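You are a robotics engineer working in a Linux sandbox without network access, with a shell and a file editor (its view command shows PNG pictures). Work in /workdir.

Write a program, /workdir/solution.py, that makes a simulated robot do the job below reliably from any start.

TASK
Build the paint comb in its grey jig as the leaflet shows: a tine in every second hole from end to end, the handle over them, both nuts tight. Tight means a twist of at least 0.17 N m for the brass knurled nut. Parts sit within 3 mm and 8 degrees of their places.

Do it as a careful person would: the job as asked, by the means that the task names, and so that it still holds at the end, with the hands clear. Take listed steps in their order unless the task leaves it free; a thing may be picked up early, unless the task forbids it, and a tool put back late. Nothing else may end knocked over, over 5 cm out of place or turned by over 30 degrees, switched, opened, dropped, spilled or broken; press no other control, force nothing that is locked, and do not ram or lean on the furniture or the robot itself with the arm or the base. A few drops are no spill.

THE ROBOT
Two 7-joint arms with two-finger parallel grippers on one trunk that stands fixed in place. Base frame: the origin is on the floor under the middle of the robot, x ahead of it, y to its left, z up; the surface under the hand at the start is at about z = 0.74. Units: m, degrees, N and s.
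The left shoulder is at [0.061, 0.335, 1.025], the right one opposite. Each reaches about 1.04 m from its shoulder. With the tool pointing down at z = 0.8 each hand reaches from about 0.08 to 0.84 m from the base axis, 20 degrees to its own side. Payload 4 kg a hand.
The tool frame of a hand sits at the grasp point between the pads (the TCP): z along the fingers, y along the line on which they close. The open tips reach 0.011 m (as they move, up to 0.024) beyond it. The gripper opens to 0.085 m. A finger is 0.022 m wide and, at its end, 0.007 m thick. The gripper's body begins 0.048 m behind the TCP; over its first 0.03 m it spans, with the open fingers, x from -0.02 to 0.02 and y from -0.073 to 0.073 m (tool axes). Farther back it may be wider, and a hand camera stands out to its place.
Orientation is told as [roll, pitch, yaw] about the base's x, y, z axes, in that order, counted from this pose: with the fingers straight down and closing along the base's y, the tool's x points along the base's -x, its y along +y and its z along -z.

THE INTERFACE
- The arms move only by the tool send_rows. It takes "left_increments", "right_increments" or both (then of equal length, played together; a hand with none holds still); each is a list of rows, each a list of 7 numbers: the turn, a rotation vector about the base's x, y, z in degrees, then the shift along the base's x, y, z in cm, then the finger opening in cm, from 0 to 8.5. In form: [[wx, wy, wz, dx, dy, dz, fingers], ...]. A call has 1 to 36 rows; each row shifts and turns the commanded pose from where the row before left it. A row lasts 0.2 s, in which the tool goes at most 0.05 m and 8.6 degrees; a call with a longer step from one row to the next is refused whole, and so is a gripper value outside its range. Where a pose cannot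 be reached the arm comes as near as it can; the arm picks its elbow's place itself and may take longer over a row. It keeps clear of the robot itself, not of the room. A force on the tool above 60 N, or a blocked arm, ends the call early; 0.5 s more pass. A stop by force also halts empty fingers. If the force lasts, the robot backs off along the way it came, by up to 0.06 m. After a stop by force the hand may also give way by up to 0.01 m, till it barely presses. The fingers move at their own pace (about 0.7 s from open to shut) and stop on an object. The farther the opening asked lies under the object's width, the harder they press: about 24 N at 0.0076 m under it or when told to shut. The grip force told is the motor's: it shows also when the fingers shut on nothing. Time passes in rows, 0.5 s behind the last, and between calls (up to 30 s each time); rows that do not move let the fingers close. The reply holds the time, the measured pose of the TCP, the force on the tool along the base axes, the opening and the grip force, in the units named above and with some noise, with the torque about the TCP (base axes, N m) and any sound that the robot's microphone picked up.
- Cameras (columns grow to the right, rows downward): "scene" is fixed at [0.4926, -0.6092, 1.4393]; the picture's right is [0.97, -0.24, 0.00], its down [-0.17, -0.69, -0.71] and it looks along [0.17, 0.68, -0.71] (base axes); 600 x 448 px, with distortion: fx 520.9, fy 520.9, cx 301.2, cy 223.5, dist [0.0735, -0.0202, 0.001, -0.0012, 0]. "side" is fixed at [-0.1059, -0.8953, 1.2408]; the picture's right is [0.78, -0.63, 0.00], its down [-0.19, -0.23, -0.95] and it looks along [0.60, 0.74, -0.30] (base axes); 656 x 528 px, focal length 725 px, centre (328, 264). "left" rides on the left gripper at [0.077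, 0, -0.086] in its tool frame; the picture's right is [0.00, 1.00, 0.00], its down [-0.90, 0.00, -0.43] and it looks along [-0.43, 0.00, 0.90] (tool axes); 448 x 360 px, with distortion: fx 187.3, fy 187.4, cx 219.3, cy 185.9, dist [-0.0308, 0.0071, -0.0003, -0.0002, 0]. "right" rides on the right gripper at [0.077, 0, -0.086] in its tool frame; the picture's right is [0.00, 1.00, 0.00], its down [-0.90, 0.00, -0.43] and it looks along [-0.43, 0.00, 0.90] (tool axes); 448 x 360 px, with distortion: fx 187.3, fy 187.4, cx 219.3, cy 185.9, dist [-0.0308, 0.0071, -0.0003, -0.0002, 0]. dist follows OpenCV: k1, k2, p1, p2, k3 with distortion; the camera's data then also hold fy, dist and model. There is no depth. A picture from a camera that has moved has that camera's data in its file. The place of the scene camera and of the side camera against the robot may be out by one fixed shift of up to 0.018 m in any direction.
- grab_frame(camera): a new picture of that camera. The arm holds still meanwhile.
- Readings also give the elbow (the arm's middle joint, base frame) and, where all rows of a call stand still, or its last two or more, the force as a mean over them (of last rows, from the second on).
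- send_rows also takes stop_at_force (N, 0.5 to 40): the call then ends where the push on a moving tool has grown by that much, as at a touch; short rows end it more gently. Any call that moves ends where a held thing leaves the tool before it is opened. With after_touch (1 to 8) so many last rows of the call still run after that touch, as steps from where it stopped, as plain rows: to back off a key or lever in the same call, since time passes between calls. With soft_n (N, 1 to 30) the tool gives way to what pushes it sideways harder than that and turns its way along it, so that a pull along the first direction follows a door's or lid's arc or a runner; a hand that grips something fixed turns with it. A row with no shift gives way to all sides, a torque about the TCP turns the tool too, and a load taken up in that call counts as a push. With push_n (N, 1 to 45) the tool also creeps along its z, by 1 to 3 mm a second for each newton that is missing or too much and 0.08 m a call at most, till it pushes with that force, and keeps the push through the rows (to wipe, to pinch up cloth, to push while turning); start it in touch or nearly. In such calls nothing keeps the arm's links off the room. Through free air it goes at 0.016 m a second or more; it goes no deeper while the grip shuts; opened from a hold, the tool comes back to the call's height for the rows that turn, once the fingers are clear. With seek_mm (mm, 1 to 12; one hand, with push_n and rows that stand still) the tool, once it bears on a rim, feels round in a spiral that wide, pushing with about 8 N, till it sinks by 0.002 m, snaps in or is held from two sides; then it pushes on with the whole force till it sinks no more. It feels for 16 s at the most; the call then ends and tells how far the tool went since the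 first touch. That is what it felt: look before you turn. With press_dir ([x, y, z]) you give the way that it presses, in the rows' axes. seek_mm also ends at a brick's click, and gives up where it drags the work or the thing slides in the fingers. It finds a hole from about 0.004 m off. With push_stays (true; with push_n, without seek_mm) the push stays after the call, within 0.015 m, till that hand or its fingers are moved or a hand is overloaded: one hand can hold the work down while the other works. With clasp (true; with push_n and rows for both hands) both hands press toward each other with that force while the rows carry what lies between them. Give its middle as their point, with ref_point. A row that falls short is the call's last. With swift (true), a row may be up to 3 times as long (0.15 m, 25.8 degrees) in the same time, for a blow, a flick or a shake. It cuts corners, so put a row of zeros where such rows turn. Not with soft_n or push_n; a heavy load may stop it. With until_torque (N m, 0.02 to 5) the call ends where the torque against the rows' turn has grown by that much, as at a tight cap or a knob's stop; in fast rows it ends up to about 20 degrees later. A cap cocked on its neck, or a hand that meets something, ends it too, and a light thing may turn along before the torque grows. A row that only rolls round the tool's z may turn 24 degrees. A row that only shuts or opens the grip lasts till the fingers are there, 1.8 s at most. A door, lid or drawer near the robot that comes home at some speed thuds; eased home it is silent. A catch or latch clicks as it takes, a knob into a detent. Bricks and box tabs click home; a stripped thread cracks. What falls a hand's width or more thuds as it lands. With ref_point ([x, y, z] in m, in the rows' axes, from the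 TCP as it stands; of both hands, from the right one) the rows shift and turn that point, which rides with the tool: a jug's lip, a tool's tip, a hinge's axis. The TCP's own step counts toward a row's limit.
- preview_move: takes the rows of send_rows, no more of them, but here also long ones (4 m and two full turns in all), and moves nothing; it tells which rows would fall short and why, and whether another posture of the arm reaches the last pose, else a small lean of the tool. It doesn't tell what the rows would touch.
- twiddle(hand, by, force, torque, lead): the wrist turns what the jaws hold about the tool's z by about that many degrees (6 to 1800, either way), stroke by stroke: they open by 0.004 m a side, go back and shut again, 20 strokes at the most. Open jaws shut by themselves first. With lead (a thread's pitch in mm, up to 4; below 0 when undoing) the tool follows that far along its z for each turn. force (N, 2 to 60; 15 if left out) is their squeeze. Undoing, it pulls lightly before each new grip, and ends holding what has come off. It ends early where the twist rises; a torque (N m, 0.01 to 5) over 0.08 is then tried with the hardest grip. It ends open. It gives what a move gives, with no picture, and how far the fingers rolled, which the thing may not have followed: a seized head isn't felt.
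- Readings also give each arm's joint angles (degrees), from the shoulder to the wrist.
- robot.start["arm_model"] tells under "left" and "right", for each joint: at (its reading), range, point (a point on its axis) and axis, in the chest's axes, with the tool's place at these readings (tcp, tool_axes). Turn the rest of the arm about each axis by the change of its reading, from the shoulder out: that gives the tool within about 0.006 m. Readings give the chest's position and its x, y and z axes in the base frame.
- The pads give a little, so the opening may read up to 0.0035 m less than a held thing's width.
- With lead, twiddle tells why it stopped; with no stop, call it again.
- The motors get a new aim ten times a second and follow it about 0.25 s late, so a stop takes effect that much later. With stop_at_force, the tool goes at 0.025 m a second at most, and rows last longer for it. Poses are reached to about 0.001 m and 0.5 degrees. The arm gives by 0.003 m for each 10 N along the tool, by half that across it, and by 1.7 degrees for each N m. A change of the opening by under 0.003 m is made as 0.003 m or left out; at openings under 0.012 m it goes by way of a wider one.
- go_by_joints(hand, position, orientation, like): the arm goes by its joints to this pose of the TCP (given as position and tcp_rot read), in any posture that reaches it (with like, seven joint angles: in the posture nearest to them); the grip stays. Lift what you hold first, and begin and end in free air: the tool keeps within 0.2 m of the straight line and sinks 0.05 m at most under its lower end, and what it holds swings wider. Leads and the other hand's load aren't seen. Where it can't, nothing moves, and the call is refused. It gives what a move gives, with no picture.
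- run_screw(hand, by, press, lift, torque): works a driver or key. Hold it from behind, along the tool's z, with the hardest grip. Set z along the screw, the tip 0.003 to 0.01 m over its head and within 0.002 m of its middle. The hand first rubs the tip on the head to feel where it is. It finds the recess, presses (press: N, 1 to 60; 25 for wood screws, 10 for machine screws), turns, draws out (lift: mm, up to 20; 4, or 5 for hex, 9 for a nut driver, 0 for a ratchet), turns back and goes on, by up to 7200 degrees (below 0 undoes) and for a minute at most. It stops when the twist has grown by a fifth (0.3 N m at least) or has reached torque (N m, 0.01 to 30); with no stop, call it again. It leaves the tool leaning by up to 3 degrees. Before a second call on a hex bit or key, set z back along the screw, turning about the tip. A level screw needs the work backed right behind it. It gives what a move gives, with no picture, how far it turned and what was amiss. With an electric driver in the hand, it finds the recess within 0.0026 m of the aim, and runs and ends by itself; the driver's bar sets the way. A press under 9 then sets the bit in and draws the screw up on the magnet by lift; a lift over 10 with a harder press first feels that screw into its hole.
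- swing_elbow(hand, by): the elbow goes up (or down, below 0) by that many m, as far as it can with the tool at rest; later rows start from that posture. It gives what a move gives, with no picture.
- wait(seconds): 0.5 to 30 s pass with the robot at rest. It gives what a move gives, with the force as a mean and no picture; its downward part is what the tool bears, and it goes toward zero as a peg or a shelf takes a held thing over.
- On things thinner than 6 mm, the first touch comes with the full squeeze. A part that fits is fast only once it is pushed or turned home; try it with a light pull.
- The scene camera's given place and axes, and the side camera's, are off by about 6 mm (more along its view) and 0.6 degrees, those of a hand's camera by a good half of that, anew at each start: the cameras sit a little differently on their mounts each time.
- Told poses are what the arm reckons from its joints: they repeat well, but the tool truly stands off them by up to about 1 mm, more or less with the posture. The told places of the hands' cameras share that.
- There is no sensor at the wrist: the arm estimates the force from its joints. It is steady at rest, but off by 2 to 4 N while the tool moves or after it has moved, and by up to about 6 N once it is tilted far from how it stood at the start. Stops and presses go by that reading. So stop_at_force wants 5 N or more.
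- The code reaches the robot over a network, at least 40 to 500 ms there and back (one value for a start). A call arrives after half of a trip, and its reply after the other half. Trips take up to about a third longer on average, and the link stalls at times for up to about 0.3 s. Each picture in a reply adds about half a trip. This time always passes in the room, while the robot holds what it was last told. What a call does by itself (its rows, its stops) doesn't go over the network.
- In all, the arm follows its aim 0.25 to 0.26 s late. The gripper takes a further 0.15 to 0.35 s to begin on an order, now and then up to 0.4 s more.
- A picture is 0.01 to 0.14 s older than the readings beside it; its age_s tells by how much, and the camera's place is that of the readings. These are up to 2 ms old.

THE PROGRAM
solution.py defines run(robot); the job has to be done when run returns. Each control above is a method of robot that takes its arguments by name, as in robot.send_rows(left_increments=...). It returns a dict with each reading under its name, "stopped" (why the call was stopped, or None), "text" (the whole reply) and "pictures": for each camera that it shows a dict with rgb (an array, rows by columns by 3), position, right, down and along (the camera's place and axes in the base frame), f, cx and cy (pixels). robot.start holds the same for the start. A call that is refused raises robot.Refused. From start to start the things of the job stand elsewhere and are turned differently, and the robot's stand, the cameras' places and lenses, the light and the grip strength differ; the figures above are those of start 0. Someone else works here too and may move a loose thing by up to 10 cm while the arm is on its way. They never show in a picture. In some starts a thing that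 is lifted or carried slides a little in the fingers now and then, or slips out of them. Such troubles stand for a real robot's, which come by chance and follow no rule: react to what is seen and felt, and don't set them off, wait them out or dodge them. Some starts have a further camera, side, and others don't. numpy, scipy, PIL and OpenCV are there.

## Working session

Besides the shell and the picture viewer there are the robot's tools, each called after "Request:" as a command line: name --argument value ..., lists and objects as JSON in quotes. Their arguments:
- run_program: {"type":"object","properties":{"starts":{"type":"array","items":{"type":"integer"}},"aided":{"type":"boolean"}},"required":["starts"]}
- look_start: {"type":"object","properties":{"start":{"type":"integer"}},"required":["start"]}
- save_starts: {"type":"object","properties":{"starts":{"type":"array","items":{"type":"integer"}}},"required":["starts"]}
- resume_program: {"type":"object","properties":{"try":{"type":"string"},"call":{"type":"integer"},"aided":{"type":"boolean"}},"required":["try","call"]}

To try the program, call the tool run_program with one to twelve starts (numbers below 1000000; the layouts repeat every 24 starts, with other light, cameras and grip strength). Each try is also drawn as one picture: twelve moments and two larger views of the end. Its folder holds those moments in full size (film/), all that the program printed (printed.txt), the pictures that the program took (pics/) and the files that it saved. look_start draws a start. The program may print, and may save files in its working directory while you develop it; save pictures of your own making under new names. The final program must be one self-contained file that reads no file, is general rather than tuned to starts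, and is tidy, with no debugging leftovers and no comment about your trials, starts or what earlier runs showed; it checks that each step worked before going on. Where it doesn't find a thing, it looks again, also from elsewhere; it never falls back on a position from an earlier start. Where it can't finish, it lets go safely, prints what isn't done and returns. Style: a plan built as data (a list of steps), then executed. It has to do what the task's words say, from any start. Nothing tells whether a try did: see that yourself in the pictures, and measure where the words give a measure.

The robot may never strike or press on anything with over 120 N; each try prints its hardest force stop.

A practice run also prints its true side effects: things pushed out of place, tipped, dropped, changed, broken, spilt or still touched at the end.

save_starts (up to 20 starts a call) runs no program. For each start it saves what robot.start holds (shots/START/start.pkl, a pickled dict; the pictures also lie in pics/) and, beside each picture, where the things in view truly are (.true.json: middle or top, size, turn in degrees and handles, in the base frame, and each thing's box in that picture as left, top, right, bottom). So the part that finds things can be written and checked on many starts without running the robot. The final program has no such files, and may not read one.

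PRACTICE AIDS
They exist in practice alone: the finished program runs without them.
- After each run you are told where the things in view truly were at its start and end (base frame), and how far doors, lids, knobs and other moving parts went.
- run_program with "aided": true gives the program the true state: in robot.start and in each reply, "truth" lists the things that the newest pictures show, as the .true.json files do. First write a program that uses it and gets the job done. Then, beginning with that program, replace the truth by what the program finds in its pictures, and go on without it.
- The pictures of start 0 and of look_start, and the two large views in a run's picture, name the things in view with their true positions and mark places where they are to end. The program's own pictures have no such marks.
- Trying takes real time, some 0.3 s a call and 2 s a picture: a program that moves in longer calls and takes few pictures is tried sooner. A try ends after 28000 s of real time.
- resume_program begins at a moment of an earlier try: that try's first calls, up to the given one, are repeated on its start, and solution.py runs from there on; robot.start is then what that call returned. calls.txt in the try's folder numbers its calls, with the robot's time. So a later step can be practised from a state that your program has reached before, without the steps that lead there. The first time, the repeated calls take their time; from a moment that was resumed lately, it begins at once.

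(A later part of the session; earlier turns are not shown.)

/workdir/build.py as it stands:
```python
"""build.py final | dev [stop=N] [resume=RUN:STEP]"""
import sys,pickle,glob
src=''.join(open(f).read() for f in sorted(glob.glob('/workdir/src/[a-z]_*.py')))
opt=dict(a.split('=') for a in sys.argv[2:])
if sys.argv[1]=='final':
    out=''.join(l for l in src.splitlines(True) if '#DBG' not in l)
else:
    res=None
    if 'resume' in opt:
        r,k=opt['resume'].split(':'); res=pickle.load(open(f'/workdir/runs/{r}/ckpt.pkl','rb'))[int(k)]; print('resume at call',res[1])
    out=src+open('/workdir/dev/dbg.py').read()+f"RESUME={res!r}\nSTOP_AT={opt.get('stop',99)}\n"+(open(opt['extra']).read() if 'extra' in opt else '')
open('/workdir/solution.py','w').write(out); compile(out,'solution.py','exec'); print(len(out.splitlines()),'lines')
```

```bash
cd /workdir && cat src/c_hand.py src/d_plan.py
```

```text
# ------------------------------------------------------------------ moving

class Setback(Exception):
    """Something went wrong that another attempt may put right."""


class Slip(Setback):
    def __init__(self, model, pose):
        super().__init__(f"the {model.name} slipped out of the fingers")
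        self.model, self.pose = model, pose


class Hand:
    """One arm. Its aim is the commanded x, y, z, yaw, lean and roll, with the yaw not wrapped."""

    REACH = 0.718             # from the shoulder to the wrist
    WRIST = 0.3095            # from the wrist to the TCP
    GRID = np.array([0.001, 0.001, 0.001, 0.5, 0.5, 0.5])

    def __init__(self, robot, side):
        self.robot, self.side, self.reading = robot, side, robot.start
        self.outwards = 1 if side == "left" else -1
        self.shoulder = np.array([0.061, 0.335 * self.outwards, 1.025])
        roll_axis = robot.start["arm_model"][side]["axis"][-1][2]
        self.winding = -np.sign(roll_axis * self.read("joint angles")[-1])
        self.opening = 0.085
        self.mount = np.eye(4)
        self.load = self.held = None          # the model in the fingers, and its pose in the hand's frame
        self.width = 0.0                      # at which the fingers last stopped
        self.asked = []                       # steep poses, and whether the arm can take them up
        self.aim = np.zeros(6)
        self.resync()

    def read(self, name):
        return self.reading[f"{self.side}_{name}"]

    @property
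    def pose(self):
        roll, pitch, yaw = self.read("tcp_rot")
        return frame(self.read("position"), yaw, -pitch, roll)

    @property
    def aimed(self):
        return frame(self.aim[:3], *self.aim[3:])

    def look(self):
        picture = self.robot.grab_frame(camera=self.side)["pictures"][self.side]
        return View(picture, self.pose, self.read("grip_width"), self.mount)

    def examine(self):
        """Measures whether the load has slid in the fingers. Returns the view, with the load left out."""
        view = self.look()
        if self.load:
            before = self.pose @ self.held
            freedom = leeway(0, 0.5, 4) if self.load.is_round else leeway(5, 0.7, 3, 0, 4, 0.7)
            pose, score = recheck(view, self.load, before, freedom)
            trace("held", self.load.name, brief(inverse(before) @ pose), round(score, 2), "abs", brief(inverse(self.pose) @ pose)) #DBG
            view.items.append((self.load, pose, "%.2f" % score)) #DBG
            if score > 0.35 and (pose[2, 3] < before[2, 3] - 0.002 or not self.load.is_round):
                self.held = inverse(self.pose) @ pose
            view.hide(self.load.placed(self.pose @ self.held))
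        return view

    # What the arm can do

    def free_yaw(self, position):
        """The yaw at which the wrist has as much room to roll one way as the other."""
        return bearing(position[:2] - self.shoulder[:2]) + 180 * self.winding

    def twist(self, pose):
        return wrap(bearing(pose[:2, 0]) - self.free_yaw(pose[:3, 3]) + 10 * self.winding) - 10 * self.winding

    def shortfall(self, pose):
        """The level shift that would bring a pose within reach."""
        arm = pose[:3, 3] + self.WRIST * pose[:3, 2] - self.shoulder
        level = hypot(*arm[:2])
        excess = max(level - max(self.REACH ** 2 - arm[2] ** 2, 0) ** 0.5, 0)
        return arm * (1, 1, 0) * -excess / level

    def reaches(self, pose):
        return not self.shortfall(pose).any() and abs(self.twist(pose)) < 152

    def nearest(self, pose):
        return shift(*self.shortfall(pose)) @ pose

    def manages(self, pose):
        """Asks the robot whether the arm can go from here to a pose, unless it has asked about one much like it."""
        for other, answer in self.asked:
            if apart(pose, other) < 0.03 and turn_between(pose, other) < (3 if answer else 12):
                return answer
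        way = [self.nearest(frame(point[:3], *point[3:])) for point in np.linspace(self.aim, self.aim_for(pose), 17)]
        rows = [self.row(before, after) for before, after in zip(way, way[1:])]
        text = self.robot.preview_move(**{f"{self.side}_increments": rows})["text"]
        trace("preview", self.side, brief(pose), text[:230]) #DBG
        self.asked.append((pose, "fall short" not in text))
        return self.asked[-1][1]

    # Rows and calls

    def resync(self, slack=0.0):
        """Takes over those parts of the measured pose that are off by more than slack steps of the grid.

        Returns the largest of these errors.
        """
        error = np.r_[self.pose[:3, 3], angles(self.pose)] - self.aim
        error[3] = wrap(error[3])
        steps = np.round(error / self.GRID) * (abs(error / self.GRID) > slack)
        self.aim = self.aim + steps * self.GRID
        return abs(steps).max()

    def aim_for(self, pose):
        aim = np.r_[pose[:3, 3], self.free_yaw(pose[:3, 3]) + self.twist(pose), angles(pose)[1:]]
        return np.round(aim / self.GRID) * self.GRID

    def row(self, before, after, share=1.0):
        turn = Rotation.from_matrix(after[:3, :3] @ before[:3, :3].T).as_rotvec(degrees=True)
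        return (share * np.r_[turn, 100 * (after - before)[:3, 3]]).tolist() + [100 * float(self.opening)]

    def rows_to(self, pose, pace=0.04, keep_in_reach=False):
        goal = self.aim_for(pose)
        change = goal - self.aim
        distance = np.linalg.norm(change[:3])
        only_rolls = distance < 0.003 and not goal[4:].any() and not self.aim[4:].any()
        most_turn = 20 if only_rolls else 8.4
        count = int(np.ceil(max(distance / pace, np.linalg.norm(change[3:]) / most_turn) - 1e-6))
        way = [frame(point[:3], *point[3:]) for point in np.linspace(self.aim, goal, count + 1)]
        if keep_in_reach:
            way[1:-1] = [self.nearest(point) for point in way[1:-1]]
        rows = []
        for before, after in zip(way, way[1:]):
            parts = 1 + int(max(turn_between(before, after) / (most_turn + 0.1),
                                np.linalg.norm((after - before)[:3, 3]) / 0.049))
            rows += [self.row(before, after, 1 / parts)] * parts
        self.aim = goal
        return rows

    def still(self, count=1):
        return [[0.0] * 6 + [100 * float(self.opening)]] * count

    def send(self, rows, **options):
        """Plays rows. Returns whether they were stopped."""
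        for first in range(0, len(rows), 36):
            self.reading = self.robot.send_rows(**{f"{self.side}_increments": rows[first:first + 36]}, **options)
            trace_call(self, len(rows[first:first + 36]), options) #DBG
            stopped = self.reading["stopped"]
            if stopped:
                self.resync()
            if self.load and (self.read("grip_width") < (self.width + self.opening) / 2 or "left the" in (stopped or "")):
                model, self.load = self.load, None
                raise Slip(model, self.pose @ self.held)
            if stopped:
                return True
        return False

    def run(self, rows):
        if self.send(rows):
            raise Setback(f"the {self.side} arm was stopped: {self.reading['stopped']}")

    # Motions

    def move(self, pose, pace=0.04):
        """A straight move through free air that comes to rest on the pose."""
        for _ in range(3):
            self.run(self.rows_to(pose, pace) + self.still(2))
            error = self.resync(np.array([0.75, 0.75, 1.5, 1.5, 1.3, 1.3]))
            if not error:
                return
        if error > 3:
            raise Setback(f"the {self.side} arm fell short")

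    def hang(self, pose):
        """How far the gripper and its load reach under the TCP."""
        solids = self.load.placed(pose @ self.held) if self.load else []
        return pose[2, 3] - min([underside(pose, self.opening)] + [lowest([solid]) for solid in solids])

    def travel(self, pose, opening=None, over=0.90):
        """Goes to a pose, or as near as it reaches, with the gripper and its load passing over a height."""
        way = [self.aimed, pose, pose]
        if apart(self.aimed, pose) > 0.02 or turn_between(self.aimed, pose) > 20:
            cruise = over + max(self.hang(self.aimed), self.hang(pose))
            way[:2] = [raised(end, max(cruise - end[2, 3], 0)) for end in way[:2]]
        rows = []
        for point in way:
            rows += self.rows_to(self.nearest(point), keep_in_reach=True)
            self.opening = opening or self.opening
        self.run(rows + self.still(2))
        self.resync(2.0)

    def feel(self, pose, pace=0.002, force=6):
        """Moves down to a pose unless something is in the way. Returns the height left."""
        for _ in range(4):
            before = self.pose[2, 3]
            stopped = self.send(self.rows_to(pose, pace), stop_at_force=force)
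            if not stopped or before - self.pose[2, 3] < 0.001:
                break
        return self.pose[2, 3] - pose[2, 3]

    def rise(self, height, pace=0.015):
        self.run(self.rows_to(raised(self.aimed, height), pace))

    def back_off(self, distance):
        self.run(self.rows_to(self.nearest(self.aimed @ shift(z=distance)), 0.015))

    def shut_on(self, grip):
        """Shuts the fingers. Returns whether they stopped at the grip's width."""
        self.opening = max(grip.width - 0.010, 0.0)
        self.run(self.still())
        self.width = self.read("grip_width")
        return -0.003 < self.width - grip.width < 0.005

    def release(self, play=0.008):
        self.load = None
        self.opening = min(self.width + play, 0.085)
        self.run(self.still())

    def lookouts(self):
        """Poses from which the camera overlooks the table."""
        for x, y in ((0.59, 0.36), (0.56, 0.10), (0.56, 0.62), (0.42, 0.25)) if self.side == "left" else \
                ((0.58, -0.15), (0.54, 0.08), (0.58, -0.36), (0.42, -0.10)):
            position = np.array([x, y, 1.05])
            yield frame(position, self.free_yaw(position) - 155 * self.winding)

    def circle(self, around, stations):
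        """Views of a place. A station is the wrist's twist, how far the TCP is ahead, its height and its lean."""
        if self.twist(self.aimed) * self.winding > 0:
            stations = stations[::-1]
        views = []
        for twist, ahead, height, lean in stations:
            place = frame((*around[:2, 3], height), self.free_yaw(around[:3, 3]) + twist * self.winding)
            self.travel(place @ frame((ahead, 0, 0), lean=lean), 0.085, 0.87)
            views.append(self.look())
        return views

    def park(self):
        position = np.array([0.41, 0.48 * self.outwards, 1.02])
        if np.linalg.norm(self.aim[:3] - position) > 0.01:
            self.travel(frame(position, self.free_yaw(position) + np.clip(self.twist(self.pose), -120, 120)))


# ------------------------------------------------------------------ choosing grips

PLAY = 0.014                  # how much wider than a thing the fingers come down on it
STEEPEST = 70                 # tilt of a hand


def probes(step_x, step_y, count):
    """Offsets on a grid, the nearest first; those along x count as nearer."""
    grid = sorted(product(range(-5, 6), range(-3, 4)), key=lambda k: k[0] ** 2 + 3 * k[1] ** 2)
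    return [shift(i * step_x, j * step_y) for i, j in grid[:count]]


@dataclass(frozen=True)
class Fitting:
    """How a part goes into its seat."""
    entry: float              # how far it is lowered past the rim
    fall: float               # how far it falls from there when it is let go
    slack: float              # by how much the lowering may stop short
    spots: list               # where it is tried, counted from the seat


FITTINGS = {BAR: Fitting(POCKET_DEPTH, 0, 0.0035, probes(0.002, 0.0013, 15)),
            TINE: Fitting(SHAFT - 0.012, 0.012, 0.024, probes(0.0014, 0.0013, 33)),
            HANDLE: Fitting(STUD_HEIGHT, 0, 0.005, probes(0.002, 0.0013, 15)),
            NUT: Fitting(STUD_HEIGHT - PLATE_HEIGHT - THREAD_LENGTH, 0, 0.003, probes(0.004, 0.003, 5))}


@dataclass
class Hold:
    """A way to take a thing."""
    cost: float
    hand: Hand
    grip: Grip
    opening: float
    pose: np.ndarray          # of the hand


def steepness(pose):
    return tilt(pose) / 2 + (tilt(pose) / 15) ** 2


def holds(hand, model, thing):
    """The ways to take a thing as it lies. A round one may be taken askew; it then turns in the fingers."""
    for grip in model.grips:
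        if model.is_round:
            lines = [frame(yaw=bearing(thing[:2, 2]) + turn)[:3, 1] for turn in range(0, 360, 15)]
        else:
            lines = [sign * thing[:3, grip.axis] for sign in (1, -1)]
        for line in lines:
            skew = abs(line @ thing[:3, 2]) * model.is_round
            if skew < 0.8 and abs(line[2]) < 0.75:
                base = frame(apply(thing, grip.centre), bearing(line) - 90, 0, degrees(asin(line[2])))
                cost = grip.cost + (30 + 100 * skew) * (skew > 0.1)
                for lean in range(-65, 66, 5):
                    pose = base @ grasp(grip, lean)
                    yield Hold(cost + steepness(pose) + max(lean, 0) / 2, hand, grip,
                               round(grip.width + PLAY + 0.03 * skew, 3), pose)


def in_hand(model, thing, hand_pose):
    """A thing's pose in a hand's frame; a round thing is counted as spun till its y is along the hand's."""
    held = inverse(hand_pose) @ thing
    return held @ frame(yaw=bearing(held[1, :2]) - 90) if model.is_round else held


def stance(hand, pose, opening, rise, points):
    """The cost of having a hand at a pose, and rising from there, among these points of things."""
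    if tilt(pose) > STEEPEST or not (hand.reaches(pose) and hand.reaches(raised(pose, rise))):
        return np.inf
    room = 1000 * clearance(pose, opening, points)
    return (hand.twist(pose) / 50) ** 2 + 0.25 * (10 - room) ** 2 if room > 1 else np.inf


def seatings(model, seat, held):
    """The poses, with their costs, in which a thing that is held so can be let go in its seat."""
    if abs(held[1, 2]) > 0.1:
        return []
    poses = [raised(seat, FITTINGS[model].fall) @ frame(yaw=turn) for turn in range(0, 360, 15 if model.is_round else 180)]
    return [(steepness(pose @ inverse(held)), pose) for pose in poses if tilt(pose @ inverse(held)) < 52]


def restings(model, held, opening, work, points):
    """The poses, with their costs, in which a thing that is held so can be let go on the table near the robot.

    A tine is laid across the robot's front. Other things are stood upright, or tipped so that they fall upright.
    """
    if model is TINE:
        attitudes = [(0, frame(lean=sign * LYING_TILT)) for sign in (1, -1)]
    else:
        attitudes = [(abs(tip), frame(lean=tip) if model is NUT else frame(roll=tip))
                     for tip in (*range(-40, 41, 5), -125, 125)]
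    choices = []
    for cost, attitude in attitudes + [(200, shift(*-held[:3, 3]) @ held)]:
        hand_pose = attitude @ inverse(held)
        bottom = lowest(model.placed(attitude))
        drop = max(bottom - underside(hand_pose, opening), 0)
        if tilt(hand_pose) < STEEPEST:
            middle = apply(attitude, filling(model).mean(0))
            choices.append((cost + 3000 * drop + steepness(hand_pose) / 2, shift(*-middle[:2], drop - bottom) @ attitude))
    plan, goals = cKDTree(points[:, :2]), []
    for (cost, pose), yaw in product(sorted(choices, key=lambda choice: choice[0])[:2],
                                     range(90, 450, 180 if model is TINE else 45)):
        pose = frame(yaw=yaw) @ pose
        footprint = apply(pose, filling(model))[:, :2]
        for aside in (0, -0.07, 0.07, -0.14, 0.14):
            spot = np.array([max(0.40, NEAR_EDGE - footprint[:, 0].min()), work[1, 3] + aside])
            room = 1000 * plan.query(footprint + spot, distance_upper_bound=0.06)[0].min()
            if room > 10:
                goals.append((cost + 50 * abs(aside) + 0.01 * max(60 - room, 0) ** 2, shift(*spot, TABLE) @ pose))
    return goals
```

```bash
cd /workdir && sed -n 1,290p src/e_job.py
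```

```text
# ------------------------------------------------------------------ the job

JIG_SEAT = shift(z=-POCKET_FLOOR)
TIGHT = 0.21                  # N m
CALIBRATING = ((-125, 0, 0.90, 20), (-45, 0.07, 0.93, -20), (35, 0, 0.89, 0), (110, 0.05, 0.94, 0))
SURVEYING = tuple((twist, -0.075, 0.89, 0) for twist in (-135, -45, 45, 135))


def aligned(pose, like):
    """The same lie of a thing that looks alike from both ends, with the heading nearer to another pose's."""
    return pose if pose[:3, 0] @ like[:3, 0] >= 0 else pose @ frame(yaw=180)


def agrees(one, other, distance, turn):
    return apart(one, other) < distance and turn_between(one, other) < turn


def in_seat(model, pose, seat):
    off = inverse(seat) @ aligned(pose, seat)
    ends = np.zeros((1, 3)) if model.is_round else np.outer(STUD_PLACES, (1, 0, 0))
    return abs(apply(off, ends) - ends).max() < 0.0035 and tilt(off) < 10


class Job:
    """Knows where the things are. The work is the bar's seat in the jig; all other seats are counted from it."""

    def __init__(self, robot):
        self.robot = robot
        self.hands = {side: Hand(robot, side) for side in ("left", "right")}
        self.hand = None          # the hand that is out over the table
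        self.work = None
        self.fitted = []          # models and their seats
        self.loose = {model: [] for model in (BAR, HANDLE, RACK, TINE, NUT)}
        self.lost = {}            # for a model, a place that wants a close look
        self.failed = []          # poses of a hand at which a grip came to nothing

    def use(self, hand):
        """Takes the other hand out of the way."""
        if hand is not self.hand:
            next(other for other in self.hands.values() if other is not hand).park()
            self.hand = hand
        return hand

    def things(self, but=()):
        things = [(model, pose) for model, poses in self.loose.items() for pose in poses
                  if not any(pose is other for other in but)]
        if self.work is not None:
            things += [(model, self.work @ seat) for model, seat in [(JIG, JIG_SEAT)] + self.fitted]
        return things

    def points(self, but=()):
        return np.vstack([apply(pose, filling(model)) for model, pose in self.things(but)] + [np.zeros(3)])

    def skyline(self):
        """A height at which a load passes over everything."""
        return self.points()[:, 2].max() + 0.015

    def forget(self, model, thing):
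        self.loose[model] = [pose for pose in self.loose[model] if pose is not thing]

    def recover(self, trouble):
        for hand in self.hands.values():
            hand.resync()
        if isinstance(trouble, Slip):
            self.lost[trouble.model] = trouble.pose

    # Finding the loose things

    def calibrate(self, hand, model, things):
        """Finds how a camera sits on its hand, from four views of these things. Returns the views, if they agree."""
        middle = frame(np.mean([pose[:3, 3] for pose in things], axis=0))
        views = hand.circle(middle, CALIBRATING)
        things, sightings = find(views[0], model, middle, 0.2) or things, []
        marks = [(0, 0, model.plan[2])] if model.is_round else np.linspace(model.holes[0], model.holes[-1], 3)
        for view, (number, thing) in product(views, enumerate(things)):
            pose, score = refit(view, model, thing, 1.4 * model.freedom)
            view.items.append((model, pose, "%.2f" % score)) #DBG
            if score > 0.45:
                sightings.append((view, number, view.project(apply(pose, marks))))
        if len({view for view, _, _ in sightings}) < len(views):
            trace("sightings", len(sightings)) #DBG
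            return None
        mount, things, miss = adjust_mount(things, leeway(20, 20, 10, 0, 2, 5), marks, sightings)
        level = min(model.levels, key=lambda level: abs(level - things[0][2, 3]))
        if all(abs(thing[2, 3] - level) < 0.004 and tilt(thing) < 1 for thing in things):
            things = [frame((*thing[:2, 3], level), angles(thing)[0]) for thing in things]
            mount, _, miss = adjust_mount(things, leeway(20, 20, 0.5, 0, 0.2, 5), marks, sightings)
        trace("mount", hand.side, brief(mount), round(miss, 2), len(sightings), model.name, brief(things[0])) #DBG
        if miss > 0.7:
            return None
        hand.mount = mount
        for view in views:
            view.remount(mount)
        return views

    def take_stock(self, views, model, place):
        """Brings what is known of one kind of thing round a place up to date. Returns whether none is missing."""
        before, wanted = self.loose[model], model.count - sum(other is model for other, _ in self.fitted)
        others = cKDTree(self.points(before))
        fits = [(pose, score) for pose, score in locate(views, model, place, 0.22, self.things(before))
                if lowest(model.placed(pose)) < BOARD + 0.008 or others.query(apply(pose, filling(model)))[0].min() < 0.01]
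        outer = [pose for pose in before if apart(pose, place) > 0.12]
        unmoved = [pose for pose in outer if any(apart(pose, other) < 0.01 for other, _ in fits)]
        fits = [(pose, score) for pose, score in fits if all(apart(pose, other) > 0.01 for other in unmoved)]
        unseen = [pose for pose in outer if not any(pose is other for other in unmoved)]
        self.loose[model] = (unmoved + distinct(model, fits) + unseen)[:wanted]
        complete = len(self.loose[model]) == wanted
        vague = [pose for pose, score in fits if score > (model.least_score if complete else 0.25)
                 and apart(pose, place) > 0.07 and (score < 0.7 or tilt(pose) > 5)]
        if vague and model is not RACK:
            self.lost[model] = min(vague, key=lambda pose: apart(pose, place))
        trace("stock", model.name, [brief(pose) for pose in self.loose[model]], "vague" * len(vague)) #DBG
        return complete

    def search(self, model):
        """Looks from four sides where a thing was lost, and then at other places till none is missing."""
        start = self.lost.get(model, self.work)
        places = sorted((frame((x, y, TABLE)) for x in (0.45, 0.69) for y in (-0.27, 0, 0.27, 0.54)),
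                        key=lambda place: -apart(place, start))
        for _ in range(10):
            if model not in self.lost and not places:
                break
            place = self.lost.pop(model) if model in self.lost else places.pop()
            hand = min(self.hands.values(), key=lambda hand: apart(place, frame(hand.shoulder)) - 0.08 * (hand is self.hand))
            views = self.use(hand).circle(place, SURVEYING)
            if all(apart(rack, place) < 0.17 for rack in self.loose[RACK]):
                self.take_stock(views, RACK, place)
            if self.take_stock(views, model, place) and model not in self.lost:
                break
        if not self.loose[model]:
            raise Setback(f"no {model.name} was found")

    # Finding the work

    def long_parts(self):
        """The jig and the topmost long part in it, with their seats."""
        return [(JIG, JIG_SEAT)] + [part for part in self.fitted if not part[0].is_round][-1:]

    def fit_work(self, view, guess, freedom, coming=()):
        """Fits the work as a whole and then by its top. Returns its pose and a score."""
        solids = [solid for model, seat in (*self.fitted, *coming) for solid in model.placed(guess @ seat)]
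        sights = []
        for model, seat in self.long_parts():
            top = model.placed(guess @ seat)[0][:, 2].max()
            above = [solid for solid in solids if not (model is HANDLE and np.ptp(solid, axis=0).max() > 0.05)]
            sights.append((view.without(above, top + 0.002), model.moved(seat)))
        pose, score = fit(sights, guess, freedom)
        finer, agreement = fit(sights[-1:], pose, leeway(1, 1, 0, 0, 0, 0.5))
        view.items += [(model, finer @ seat, "%.2f/%.2f" % (score, agreement)) for model, seat in self.long_parts()] #DBG
        if score > 0.35: trace("work", brief(finer), round(score, 2), round(agreement, 2), brief(inverse(guess) @ finer)) #DBG
        return (finer if agreement > 0.5 else pose), score

    def spot_work(self, view, around, radius, coming):
        """Looks for the work within a radius of a pose. Returns whether it was seen."""
        guesses = [] if self.work is None else [self.work]
        for model, seat in self.long_parts():
            for pose in candidates(view, model, TABLE + POCKET_FLOOR + seat[2, 3], around[:2, 3], radius):
                outwards = frame(yaw=bearing(pose[:3, 3] - self.hands["left"].shoulder))
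                guess = aligned(pose, outwards if self.work is None else self.work) @ inverse(seat)
                guesses.append(self.fit_work(view, guess, JIG.freedom, coming)[0])
        pose, score = max((self.fit_work(view, guess, JIG.freedom, coming) for guess in guesses),
                          key=lambda entry: entry[1], default=(None, 0))
        if score > JIG.least_score:
            self.work = pose
        return score > JIG.least_score

    def scan_for_work(self, coming):
        """Looks from above, and then from one place after another, till the work is seen."""
        hand = self.hand
        ways = [(hand, pose) for pose in hand.lookouts()]
        ways.insert(0, (hand, frame((hand.aim[0] - 0.05, hand.aim[1], 1.0), angles(ways[0][1])[0])))
        if not hand.load:
            ways += [(other, pose) for other in self.hands.values() if other is not hand for pose in other.lookouts()]
        for hand, pose in ways:
            self.use(hand).travel(pose, None if hand.load else 0.085)
            if self.spot_work(hand.examine(), hand.pose, 0.4, coming):
                return
        raise Setback("the jig was not found")

    def across_work(self, hand):
        """A pose from which the camera sees the work from end to end, also past a long load."""
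        poses = [frame((*self.work[:2, 3], 0.95), angles(self.work)[0] + turn) @ shift(0.05) for turn in (-90, 90)]
        return min((pose for pose in poses if abs(hand.twist(pose)) < 150),
                   key=lambda pose: abs(hand.twist(pose) - hand.twist(hand.pose))
                   + 3000 * np.linalg.norm(hand.shortfall(pose)))

    def find_work(self, coming=()):
        """Finds the work afresh, till a view across it shows it where it was last seen."""
        hand = self.hand
        for _ in range(4):
            before = self.work
            if before is not None:
                self.use(hand).travel(self.across_work(hand))
                if self.spot_work(hand.examine(), before, 0.13, coming):
                    if agrees(self.work, before, 0.03, 15):
                        return
                    continue
            self.scan_for_work(coming)
        raise Setback("the jig was not seen to stand still")

    def visit_work(self, hand, viewpoint, coming=()):
        """Brings the hand to a viewpoint, which depends on the work, and measures the work from there."""
        for _ in range(3):
            self.use(hand).travel(viewpoint(), over=self.skyline() if hand.load else 0.87)
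            view = hand.examine()
            pose, score = self.fit_work(view, self.work, leeway(3, 3, 0, 0, 0, 1), coming)
            if score > 0.4 and agrees(pose, self.work, 0.006, 2):
                if self.fitted:   # from so near, the bare jig shows only one of its ends
                    self.work = pose
                return view
            self.find_work(coming)
        raise Setback("the jig is not where it was seen")

    # Planning

    def manages(self, hand, pose):
        _, lean, roll = angles(pose)
        return -37 < lean < 15 and abs(roll) < 15 or self.use(hand).manages(pose)

    def ending(self, hand, model, held, width, seat, points, limit=np.inf):
        """The cost and the pose of the best way to let go of a load in a seat or, with no seat, on the table."""
        opening = round(width + PLAY, 3)
        goals = restings(model, held, opening, self.work, points) if seat is None else seatings(model, self.work @ seat, held)
        rise = 0.03 if seat is None else FITTINGS[model].entry + 0.01
        goals = [(cost + stance(hand, pose @ inverse(held), opening, rise, points), pose) for cost, pose in goals if cost < limit]
        return next(((cost, pose) for cost, pose in sorted(goals, key=lambda goal: goal[0])
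                     if cost < limit and self.manages(hand, pose @ inverse(held))), (np.inf, None))

    def plan(self, model, thing, seat):
        """The best hold on a thing with which it can be brought to a seat or, with no seat, to the table."""
        options = [hold for hand in self.hands.values() for hold in holds(hand, model, thing)]
        for hold in options:
            hold.cost += 4 * (hold.hand is not self.hand) + 30 * sum(agrees(hold.pose, pose, 0.03, 30) for pose in self.failed)
        here, there, floor = self.points(), self.points([thing]), lowest(model.placed(thing))
        best, least, limit, endings = None, np.inf, np.inf, {}
        for hold in sorted(options, key=lambda hold: hold.cost):
            if hold.cost > limit:
                break
            held = in_hand(model, thing, hold.pose)
            key = hold.hand, tuple(held.round(3).ravel())
            if endings.get(key) == np.inf or underside(hold.pose, hold.opening) < floor + 0.001:
                continue
            cost = hold.cost + stance(hold.hand, hold.pose, hold.opening, FITTINGS[model].entry + 0.02, here)
            if cost < limit:
                if key not in endings:
                    endings[key] = self.ending(hold.hand, model, held, hold.grip.width, seat, there, least - hold.cost)[0]
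                if cost + endings[key] < least and self.manages(hold.hand, hold.pose):
                    best, least = hold, cost + endings[key]
                    limit = min(limit, cost + 10 if seat is None else least)
        trace("plan", model.name, brief(thing), "relay" * (seat is None), round(least, 1), best and (best.hand.side, brief(best.pose), best.grip.centre)) #DBG
        return best

    # Handling

    def pick(self, model, thing, hold, trusted):
        """Comes down on a thing, grips and lifts it. One that is not trusted to lie there must be seen first."""
        def sighted(reach, turn):
            view = hand.look().without(others, above=apply(thing, model.middle)[2] + 0.015)
            freedom = leeway(reach, reach, 0) if model.is_round else leeway(reach, reach, reach / 4, 0, 0, turn)
            seen, score = recheck(view, model, pose @ held, freedom)
            trace("sighted", model.name, brief(seen), round(score, 2), "off", brief(inverse(pose) @ seen @ inverse(held))) #DBG
            view.items.append((model, seen, "%.2f" % score)) #DBG
            return seen @ inverse(held) if score > 0.45 and agrees(seen, pose @ held, 0.002 * reach, 3 * turn) else None

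        hand, pose, held = self.use(hold.hand), hold.pose, in_hand(model, thing, hold.pose)
        self.forget(model, thing)
        self.lost[model] = thing
        others = [solid for other, place in self.things() for solid in other.placed(place)]
        hand.travel(pose @ shift(z=max(0.045, 0.87 - pose[2, 3])), hold.opening)
        seen = sighted(4, 1.5)
        if seen is None and not trusted:
            raise Setback(f"the {model.name} is not where it was seen")
        pose = pose if seen is None else seen
        hand.move(hand.nearest(pose @ shift(z=0.035)))
        hand.feel(pose, 0.004)
        seen = sighted(2, 0.7)
        pose = pose if seen is None else seen
        off = abs((inverse(hand.pose) @ pose)[:3, 3])
        there = np.all(off < (0.007, 0.004, 0.004))
        if there and np.any(off[:2] > (0.0015, 0.001)):
            hand.move(pose)
        if not (there and hand.shut_on(hold.grip)):
            self.failed.append(pose)
            hand.opening = hold.opening
            hand.run(hand.still())
            hand.back_off(0.05)
            raise Setback(f"the fingers did not shut on the {model.name}")
        del self.lost[model]
        off = inverse(hand.pose) @ pose
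        hand.load, hand.held = model, frame(off[:3, 3] * (1, 0, 1), lean=angles(off)[1]) @ held
```

```bash
cd /workdir && sed -n 291,560p src/e_job.py; cat dev/dbg.py
```

```text
        self.lift(hand)

    def lift(self, hand):
        """Takes the load up; one that lies under the bar is first drawn out from there."""
        load = apply(inverse(self.work) @ hand.pose @ hand.held, filling(hand.load))
        if self.fitted and load[:, 2].max() < 0.005 and np.all(abs(load[:, :2]) < (0.11, 0.02), axis=1).any():
            side = np.sign((inverse(self.work) @ hand.pose @ shift(z=0.05))[1, 3])
            hand.rise(0.008)
            hand.feel(hand.nearest(shift(*(0.075 * side * self.work[:3, 1])) @ hand.aimed), 0.005, force=10)
        upright = tilt(hand.pose @ hand.held) < 20 and hand.load is TINE
        hand.rise(SHAFT + 0.008 if upright else 0.035, 0.012)

    def put_down(self, hand):
        """Lays the load on a free part of the table in front of the robot."""
        model = hand.load
        rest = self.ending(hand, model, hand.held, hand.width, None, self.points())[1]
        if rest is None:
            rest = hand.pose @ hand.held
            rest = raised(rest, TABLE - lowest(model.placed(rest)))
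        else:
            hand.travel(raised(rest @ inverse(hand.held), 0.025), over=self.skyline())
        trace("rest", brief(rest), brief(rest @ inverse(hand.held))) #DBG
        hand.feel(raised(rest @ inverse(hand.held), -0.001), 0.003)
        self.lost[model] = hand.pose @ hand.held @ shift(*model.middle)
        hand.rise(0.001)
        hand.release()
        hand.back_off(0.05)

    def insert(self, hand, seat):
        """Lowers the load into its seat, trying one spot after another, and lets go of it there."""
        def goal(spot=np.eye(4)):
            return self.work @ ending @ spot @ inverse(hand.held)

        def viewpoint():
            nonlocal ending
            pose = self.ending(hand, model, hand.held, hand.width, seat, self.points())[1]
            if pose is None:
                self.put_down(hand)
                raise Setback(f"the {model.name} has to be gripped anew")
            ending = inverse(self.work) @ pose
            if model.is_round:
                return raised(goal(), fitting.entry + 0.014)
            return min((raised(goal(shift(y=aside)), fitting.entry + 0.03) for aside in (-0.04, 0.04)),
                       key=lambda pose: apart(pose, frame(hand.shoulder)))

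        model, fitting, ending = hand.load, FITTINGS[hand.load], None
        for attempt, spot in enumerate(fitting.spots):
            if attempt % (11 if model is TINE else 3) == 0:
                self.visit_work(hand, viewpoint)
                if not model.is_round:
                    hand.move(raised(goal(spot), fitting.entry + 0.008))
                    hand.examine()
            hand.move(raised(goal(spot), fitting.entry + (0.007 if attempt == 0 else 0.004)))
            trace("aim", model.name, attempt, "off", brief(inverse(self.work @ ending) @ hand.pose @ hand.held)) #DBG
            left = self.sink(hand, goal(spot), fitting)
            trace("sunk", model.name, round(left * 1000, 1)) #DBG
            if left < -0.0035:
                break
            if left < fitting.slack:
                hand.resync()
                hand.rise(0.001)
                hand.release()
                hand.rise(0.03)
                return
            if model is TINE and abs(left - fitting.entry) < 0.008:
                hand.held = inverse(hand.pose) @ raised(hand.pose @ hand.held, fitting.entry - left)
            hand.rise(max(fitting.entry - left, 0) + 0.004, 0.005)
        hand.rise(fitting.entry + 0.01, 0.005)
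        self.put_down(hand)
        self.find_work()
        raise Setback(f"the {model.name} did not go into its seat")

    @staticmethod
    def sink(hand, goal, fitting):
        """Lowers the load as far as it goes. Returns the height by which the hand stays above its goal."""
        def left():
            return hand.pose[2, 3] - goal[2, 3]

        if hand.load is not NUT and hand.feel(raised(goal, fitting.entry - 0.005), 0.0015) > 0.002:
            return left()
        if fitting.entry > 0.02:
            hand.feel(goal if fitting.fall else raised(goal, 0.004), 0.004, force=8)
        if not fitting.fall:
            hand.feel(raised(goal, -0.006), force=8)
        if hand.load is NUT and fitting.slack < left() < fitting.entry + 0.006:
            hand.send(hand.still(4), push_n=8, seek_mm=4, press_dir=[0, 0, -1])
            hand.resync()
        return left()

    def sits(self, hand, model, seat):
        """Whether pictures show a part in its seat."""
        def viewpoint():
            if model.is_round:
                return frame((*(self.work @ seat)[:2, 3], 0.90), *hand.aim[3:5])
            return self.across_work(hand)

        views = [self.visit_work(hand, viewpoint, [(model, seat)])]
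        goal, freedom = self.work @ seat, leeway(3, 3, 0)
        if model is not TINE:
            views += hand.circle(goal, SURVEYING[1::2])
            freedom = leeway(3, 3, 4) if model.is_round else leeway(4, 3, 4, 0, 1.5, 1)
        pose, score = fit([(view.without(BAR.placed(self.work)[1:] if model is HANDLE else []), model) for view in views],
                          goal, freedom)
        trace("sits", model.name, brief(inverse(goal) @ pose), round(score, 2)) #DBG
        for view in views: view.items.append((model, pose, "%.2f" % score)) #DBG
        return score > 0.45 and in_seat(model, pose, goal)

    # The steps

    def look_over(self, side, gauges, models):
        """Checks a camera on the first of these gauges that serves, and notes the things on that side."""
        hand = self.use(self.hands[side])
        for lookout in hand.lookouts():
            hand.travel(lookout, 0.085)
            view = hand.look()
            for gauge in gauges:
                things = find(view, gauge, lookout, 0.3)
                views = things and self.calibrate(hand, gauge, things)
                if views:
                    for model in models:
                        self.take_stock(views, model, frame(np.mean([pose[:3, 3] for pose in things], axis=0)))
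                    return
        raise Setback("nothing was seen to stand still")

    def fit_part(self, model, seat):
        if not self.hand.load:
            trusted = model in self.lost or not self.loose[model]
            if trusted:
                self.search(model)
            thing = min(self.loose[model], key=lambda pose: apart(pose, self.work @ seat))
            if in_seat(model, thing, self.work @ seat):
                self.forget(model, thing)
                self.fitted.append((model, seat))
                return
            hold = self.plan(model, thing, seat) or self.plan(model, thing, None)
            if hold is None:
                self.lost[model] = thing
                raise Setback(f"no hand can get at the {model.name}")
            self.pick(model, thing, hold, trusted)
        self.insert(self.hand, seat)
        self.lost[model] = self.work @ seat
        if not self.sits(self.hand, model, seat):
            raise Setback(f"the {model.name} is not seen in its seat")
        del self.lost[model]
        self.fitted.append((model, seat))

    def tighten(self, seat):
        """Runs a nut down its stud, stroke by stroke, till it stands a twist."""
        def on_nut(yaw):
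            return frame(axis + grip.centre, yaw) @ grasp(grip, lean)

        def arc(first, last, drop):
            count = int(np.ceil(abs(last - first) / (8 if lean else 20)))
            return sum((hand.rows_to(raised(on_nut(first + (last - first) * k / count), -drop * k / count))
                        for k in range(1, count + 1)), [])

        def viewpoint():
            nonlocal axis, middle
            axis = (self.work @ seat)[:3, 3]
            middle = hand.free_yaw(axis)
            return raised(on_nut(middle + sweep / 2), 0.05)

        def give_up(why):
            hand.release()
            hand.rise(0.05)
            self.fitted.pop()
            self.lost[NUT] = self.work @ seat
            raise Setback(why)

        if self.fitted[-1][0] is not NUT or apart(self.fitted[-1][1], seat) > 0.01:
            self.fit_part(NUT, raised(seat, THREAD_LENGTH))
        grip, axis, middle = NUT.grips[0], (self.work @ seat)[:3, 3], 0
        for (lean, sweep), hand in product(((0, 280), (-8, 120), (-12, 120), (-16, 120), (-20, 120), (-25, 100), (-30, 80)),
                                           sorted(self.hands.values(), key=lambda hand: hand is not self.hand)):
            if all(hand.reaches(on_nut(hand.free_yaw(axis) + k * sweep / 2)) for k in (-1, 0, 1)):
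                break
        else:
            raise Setback("the nut is out of reach")
        trace("screw", hand.side, lean, sweep) #DBG
        hand.width = grip.width
        hand.opening = grip.width + PLAY
        self.visit_work(hand, viewpoint)
        viewpoint()
        if hand.feel(on_nut(middle + sweep / 2), 0.004) > 0.003:
            hand.rise(0.05)
            raise Setback("the fingers did not come down round the nut")
        needed, turned = 360 * THREAD_LENGTH / THREAD_PITCH, 0
        while turned < needed + 1500:
            height = THREAD_LENGTH * max(1 - turned / needed, 0)
            seen, score = refit(hand.look(), NUT, frame(axis + (0, 0, height)), leeway(3, 3, 0))
            trace("nut", turned, brief(inverse(frame(axis)) @ seen), round(score, 2)) #DBG
            if score > 0.4:
                axis = axis + 0.6 * np.r_[seen[:2, 3] - axis[:2], 0]
            hand.move(on_nut(middle + sweep / 2))
            if not hand.shut_on(grip):
                hand.width = grip.width
                give_up("the nut is not on its stud")
            rows = arc(middle + sweep / 2, middle - sweep / 2, 0.001)
            turned += sweep
            hand.opening = grip.width + 0.009
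            checking = turned > needed + 100
            hand.run(rows + hand.still() + arc(middle - sweep / 2, middle + (15 if checking else sweep / 2), 0))
            if checking:
                hand.reading = self.robot.twiddle(hand=hand.side, by=30, force=30, torque=TIGHT, lead=1)
                trace_call(hand, 0, {}) #DBG
                hand.resync()
                if "twist" in (hand.reading["stopped"] or ""):
                    break
                hand.run(hand.rows_to(on_nut(hand.aim[3])) + arc(hand.aim[3], middle + sweep / 2, 0))
        else:
            hand.rise(0.05)
            raise Setback("the nut does not get tight")
        hand.rise(0.03)
        if not self.sits(hand, NUT, seat):
            raise Setback("the nut is tight, but not down on the handle")
        self.fitted[-1] = NUT, seat

    def withdraw(self):
        for hand in self.hands.values():
            if hand.load:
                self.put_down(hand)
            hand.park()


def nut_seat(place, height=0.0):
    return shift(place, 0, BAR_HEIGHT + PLATE_HEIGHT + height)


PLAN = [
    ("look over the tines and nuts", Job.look_over, "right", (TINE, NUT), (RACK, TINE, NUT)),
    ("look over the bar and handle", Job.look_over, "left", (BAR, HANDLE), (HANDLE, BAR)),
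    ("find the jig", Job.find_work),
    ("lay the bar in the jig", Job.fit_part, BAR, shift()),
    *[(f"put a tine into hole {hole}", Job.fit_part, TINE, shift(*BAR.holes[hole - 1])) for hole in (1, 3, 5, 7, 9)],
    ("set the handle over the tines", Job.fit_part, HANDLE, shift(z=BAR_HEIGHT)),
    ("set the first nut on its stud", Job.fit_part, NUT, nut_seat(STUD_PLACES[0], THREAD_LENGTH)),
    ("tighten the first nut", Job.tighten, nut_seat(STUD_PLACES[0])),
    ("set the second nut on its stud", Job.fit_part, NUT, nut_seat(STUD_PLACES[1], THREAD_LENGTH)),
    ("tighten the second nut", Job.tighten, nut_seat(STUD_PLACES[1])),
]
ATTEMPTS = 12


def perform(job, name, action, *arguments):
    """Does one step, with further attempts after a setback. Returns whether it is done."""
    for _ in range(ATTEMPTS):
        try:
            action(job, *arguments)
            return True
        except (Setback, job.robot.Refused) as trouble:
            print(f"{name}: {trouble}")
            trace("SETBACK", name, trouble) #DBG
            job.recover(trouble)
    return False


def run(robot):
    job = Job(robot)
    for number, step in enumerate(PLAN):
        if not checkpoint(job, number, step[0]): continue #DBG
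        if not perform(job, *step):
            print("Not done:", "; ".join(name for name, *_ in PLAN[number:]))
            break
    else:
        print("The comb is built.")
    perform(job, "take the hands away", Job.withdraw)


# ---- development wrapper
import pickle, base64, traceback, time as _time
_DBG=open('debug.txt','w'); _LOG=[]; _CK={}; _S={'t':0,'calls':0,'step':''}
_MODELS={m.name:m for m in globals().values() if isinstance(m,Model)}
def brief(T): return '(%.1f %.1f %.1f|%.1f %.1f %.1f)'%(*(T[:3,3]*1e3),*angles(T))
def trace(*a): print('%6.1f #%d'%(_S['t'],_S['calls']),*[str(x).replace("'",'').replace('np.float64','') for x in a],file=_DBG,flush=True)
def trace_call(h,n,o):
    r=h.reading; extra=[l[:150] for l in r['text'].split('\n') if not l.startswith(('left','right','chest','t:'))]
    now=np.r_[h.pose[:3,3],angles(h.pose)]; e=now-h.aim; e[3]=wrap(e[3]); e[:3]*=1e3
    trace('  ',h.side[0],n,brief(h.pose),'e[%s]'%' '.join('%.1f'%x for x in e),'F',r.get(h.side+'_mean force',h.read('ft_force')),'Tz',h.read('torque')[2],'w',h.read('grip_width'),h.read('grasp_force'),'j7',h.read('joint angles')[6],o.get('stop_at_force',''),extra or '')
def remember_view(picture,hand_pose,opening,mount):
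    p=dict(picture); p['rgb']=cv2.imencode('.png',np.ascontiguousarray(p['rgb']))[1]
    items=[]; _LOG.append(dict(t=_S['t'],call=_S['calls'],step=_S['step'],picture=p,hand_pose=hand_pose,opening=opening,mount=mount,items=items,truth=_S.get('truth')))
    trace('   view',len(_LOG)-1); return items
class _Pk(pickle.Pickler):
    def persistent_id(s,o): return ('m',o.name) if isinstance(o,Model) else None
class _Un(pickle.Unpickler):
    def persistent_load(s,p): return _MODELS[p[1]]
def _state(job):
    import io; f=io.BytesIO()
    _Pk(f).dump(dict(job={k:v for k,v in vars(job).items() if k not in('robot','hands','hand')},hand=job.hand and job.hand.side,hands={s:{k:v for k,v in vars(h).items() if k not in('robot','reading')}|{'reading':{k:v for k,v in h.reading.items() if k not in('pictures','truth')}} for s,h in job.hands.items()}))
    return f.getvalue()
def checkpoint(job,number,name):
    if RESUME and number<RESUME[0]: return False
    if number>=STOP_AT: return False
    if RESUME and number==RESUME[0]:
        import io; st=_Un(io.BytesIO(base64.b64decode(RESUME[2]))).load(); vars(job).update(st['job']); job.hand=job.hands.get(st['hand']); _S['calls']=RESUME[1]
        for s,h in job.hands.items(): vars(h).update(st['hands'][s])
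    _S['step']=name; _CK[number]=(number,_S['calls'],base64.b64encode(_state(job)).decode()); trace('STEP',number,name)
    return True
class _Robot:
    def __init__(s,r): s._r=r; s.start=r.start; s.Refused=r.Refused
    def __getattr__(s,k):
        def call(**kw):
            _S['calls']+=1; r=getattr(s._r,k)(**kw); _S['t']=r.get('t',_S['t']); _S['truth']=r.get('truth',_S.get('truth')); return r
        return call
_run=run
def run(robot):
    try: _run(_Robot(robot))
    except Exception: trace(traceback.format_exc()); raise
    finally:
        for e in _LOG: e['items']=[(m.name,*r) for m,*r in e['items']]
        pickle.dump(_LOG,open('log.pkl','wb')); pickle.dump(_CK,open('ckpt.pkl','wb'))
_LAYOUTS={0: [0.628, 0.05, 0.578, 0.228], 1: [0.678, 0.15, 0.661, 0.422], 2: [0.678, 0.15, 0.68, 0.403], 3: [0.624, 0.044, 0.611, 0.322], 4: [0.728, 0.1, 0.736, 0.282], 5: [0.668, 0.065, 0.632, 0.348], 6: [0.629, 0.077, 0.612, 0.292], 7: [0.728, 0.1, 0.73, 0.299], 8: [0.684, 0.16, 0.671, 0.466], 9: [0.678, 0.25, 0.65, 0.486], 10: [0.677, 0.07, 0.615, 0.375], 11: [0.678, 0.1, 0.678, 0.377], 12: [0.628, 0.1, 0.578, 0.334], 13: [0.628, 0.05, 0.567, 0.324], 14: [0.678, 0.15, 0.679, 0.423], 15: [0.678, 0.15, 0.675, 0.554], 16: [0.628, 0.15, 0.568, 0.411], 17: [0.628, 0.25, 0.563, 0.54], 18: [0.678, 0.05, 0.625, 0.311], 19: [0.628, 0.2, 0.594, 0.397], 20: [0.678, 0.2, 0.685, 0.404], 21: [0.628, 0.15, 0.647, 0.327], 22: [0.674, 0.17, 0.676, 0.446], 23: [0.728, 0.15, 0.684, 0.381]}
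def layout_id(robot):
    T=robot.start['truth']; T=T['things'] if isinstance(T,dict) else T
    j=[t for t in T if 'jig' in t['name']][0]['centre'][:2]+[t for t in T if 'drilled' in t['name']][0]['centre'][:2]
    return min(_LAYOUTS,key=lambda s:np.abs(np.array(_LAYOUTS[s])-j).sum())
def show_truth(job,*names):
    T=job.robot.grab_frame(camera='scene').get('truth') or []
    trace('TRUTH',[(t['name'].split()[-1],t['centre'],t['yaw'],t['tilt']) for t in T if t['name'].split()[-1] in names and 'board' not in t['name']])
```

```bash
cd /workdir && python build.py dev && cat tmp/d.sh && ls runs | tail -5
```

```text
1685 lines
#!/bin/bash
# d.sh run from-pattern [n] : trace without view lines
grep -v '   view ' /workdir/runs/$1/debug.txt | sed -n "/$2/,\$p" | head -${3:-40} | sed 's/-0\.0\b/0/g; s/\b0\.0\b/0/g; s/[(]\([0-9.]*\)[)])/\1)/g; s/  */ /g' | cut -c1-${4:-200}
020_start2
020_start30
020_start7
020_start8
020_start9
```

Request:
run_program --starts '[0,4]' --aided true

```text
start 0: the program ran to its end; ended at 753 s after 378 calls; force stops 0; side effects: none; picture: runs/021_start0/film.png
truly, at the start (base frame, m): grey comb jig middle [0.628, 0.05, 0.77], turned -90.0 degrees; drilled comb bar middle [0.578, 0.228, 0.772], turned -173.0 degrees; green-headed tine middle [0.527, -0.183, 0.78], turned -94.0 degrees; green-headed tine middle [0.577, -0.187, 0.78], turned -94.0 degrees; green-headed tine middle [0.627, -0.191, 0.78], turned -94.0 degrees; green-headed tine middle [0.676, -0.195, 0.78], turned -94.0 degrees; green-headed tine middle [0.726, -0.199, 0.78], turned -94.0 degrees; teal comb handle middle [0.678, 0.375, 0.768], turned -156.0 degrees; brass knurled nut middle [0.57, -0.277, 0.754], turned -94.0 degrees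; brass knurled nut middle [0.681, -0.244, 0.754], turned 54.0 degrees; comb tine board middle [0.623, -0.236, 0.769], turned -94.0 degrees; comb bar board middle [0.594, 0.316, 0.744], turned -88.0 degrees
truly, at the end (base frame, m): grey comb jig middle [0.628, 0.05, 0.77], turned -90.0 degrees; drilled comb bar middle [0.628, 0.051, 0.815], turned 90.0 degrees; green-headed tine middle [0.628, 0.016, 0.789], turned -106.0 degrees; green-headed tine middle [0.628, 0.085, 0.789], turned -45.0 degrees; green-headed tine middle [0.629, 0.121, 0.789], turned -9.0 degrees; green-headed tine middle [0.628, 0.051, 0.789], turned -90.0 degrees; green-headed tine middle [0.628, -0.019, 0.789], turned 58.0 degrees; teal comb handle middle [0.628, 0.051, 0.83], turned 90.0 degrees; brass knurled nut middle [0.627, -0.043, 0.832], turned -77.0 degrees; brass knurled nut middle [0.629, 0.145, 0.832], turned 85.0 degrees; comb bar board middle [0.594, 0.316, 0.744], turned -88.0 degrees; comb tine board middle [0.623, -0.236, 0.769], turned -94.0 degrees
set the first nut on its stud: the nut is not seen in its seat
set the second nut on its stud: the nut slipped out of the fingers
The comb is built.

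start 4: the program ran to its end; ended at 1093 s after 485 calls; force stops 0; side effects: none; picture: runs/021_start4/film.png
truly, at the start (base frame, m): grey comb jig middle [0.728, 0.1, 0.77], turned -90.0 degrees; drilled comb bar middle [0.736, 0.282, 0.754], turned 180.0 degrees; green-headed tine middle [0.622, -0.172, 0.78], turned -94.0 degrees; green-headed tine middle [0.672, -0.176, 0.78], turned -94.0 degrees; green-headed tine middle [0.722, -0.18, 0.78], turned -94.0 degrees; green-headed tine middle [0.772, -0.183, 0.78], turned -94.0 degrees; green-headed tine middle [0.822, -0.187, 0.78], turned -94.0 degrees; teal comb handle middle [0.682, 0.517, 0.771], turned -39.0 degrees; brass knurled nut middle [0.666, -0.266, 0.754], turned -94.0 degrees; brass knurled nut middle [0.765, -0.273, 0.754], turned -94.0 degrees; comb tine board middle [0.719, -0.224, 0.769], turned -94.0 degrees
truly, at the end (base frame, m): grey comb jig middle [0.728, 0.1, 0.77], turned -90.0 degrees; drilled comb bar middle [0.728, 0.101, 0.815], turned 90.0 degrees; green-headed tine middle [0.728, 0.066, 0.789], turned -74.0 degrees; green-headed tine middle [0.728, 0.136, 0.789], turned -15.0 degrees; green-headed tine middle [0.728, 0.171, 0.789], turned -166.0 degrees; green-headed tine middle [0.728, 0.101, 0.789], turned -72.0 degrees; green-headed tine middle [0.728, 0.031, 0.789], turned -15.0 degrees; teal comb handle middle [0.727, 0.101, 0.83], turned -90.0 degrees; brass knurled nut middle [0.729, 0.195, 0.832], turned -63.0 degrees; brass knurled nut middle [0.728, 0.007, 0.832], turned -80.0 degrees; comb bar board middle [0.707, 0.443, 0.744], turned -95.0 degrees
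lay the bar in the jig: the bar has to be gripped anew
lay the bar in the jig: the bar slipped out of the fingers
put a tine into hole 3: the tine slipped out of the fingers
set the first nut on its stud: the nut slipped out of the fingers
The comb is built.
```

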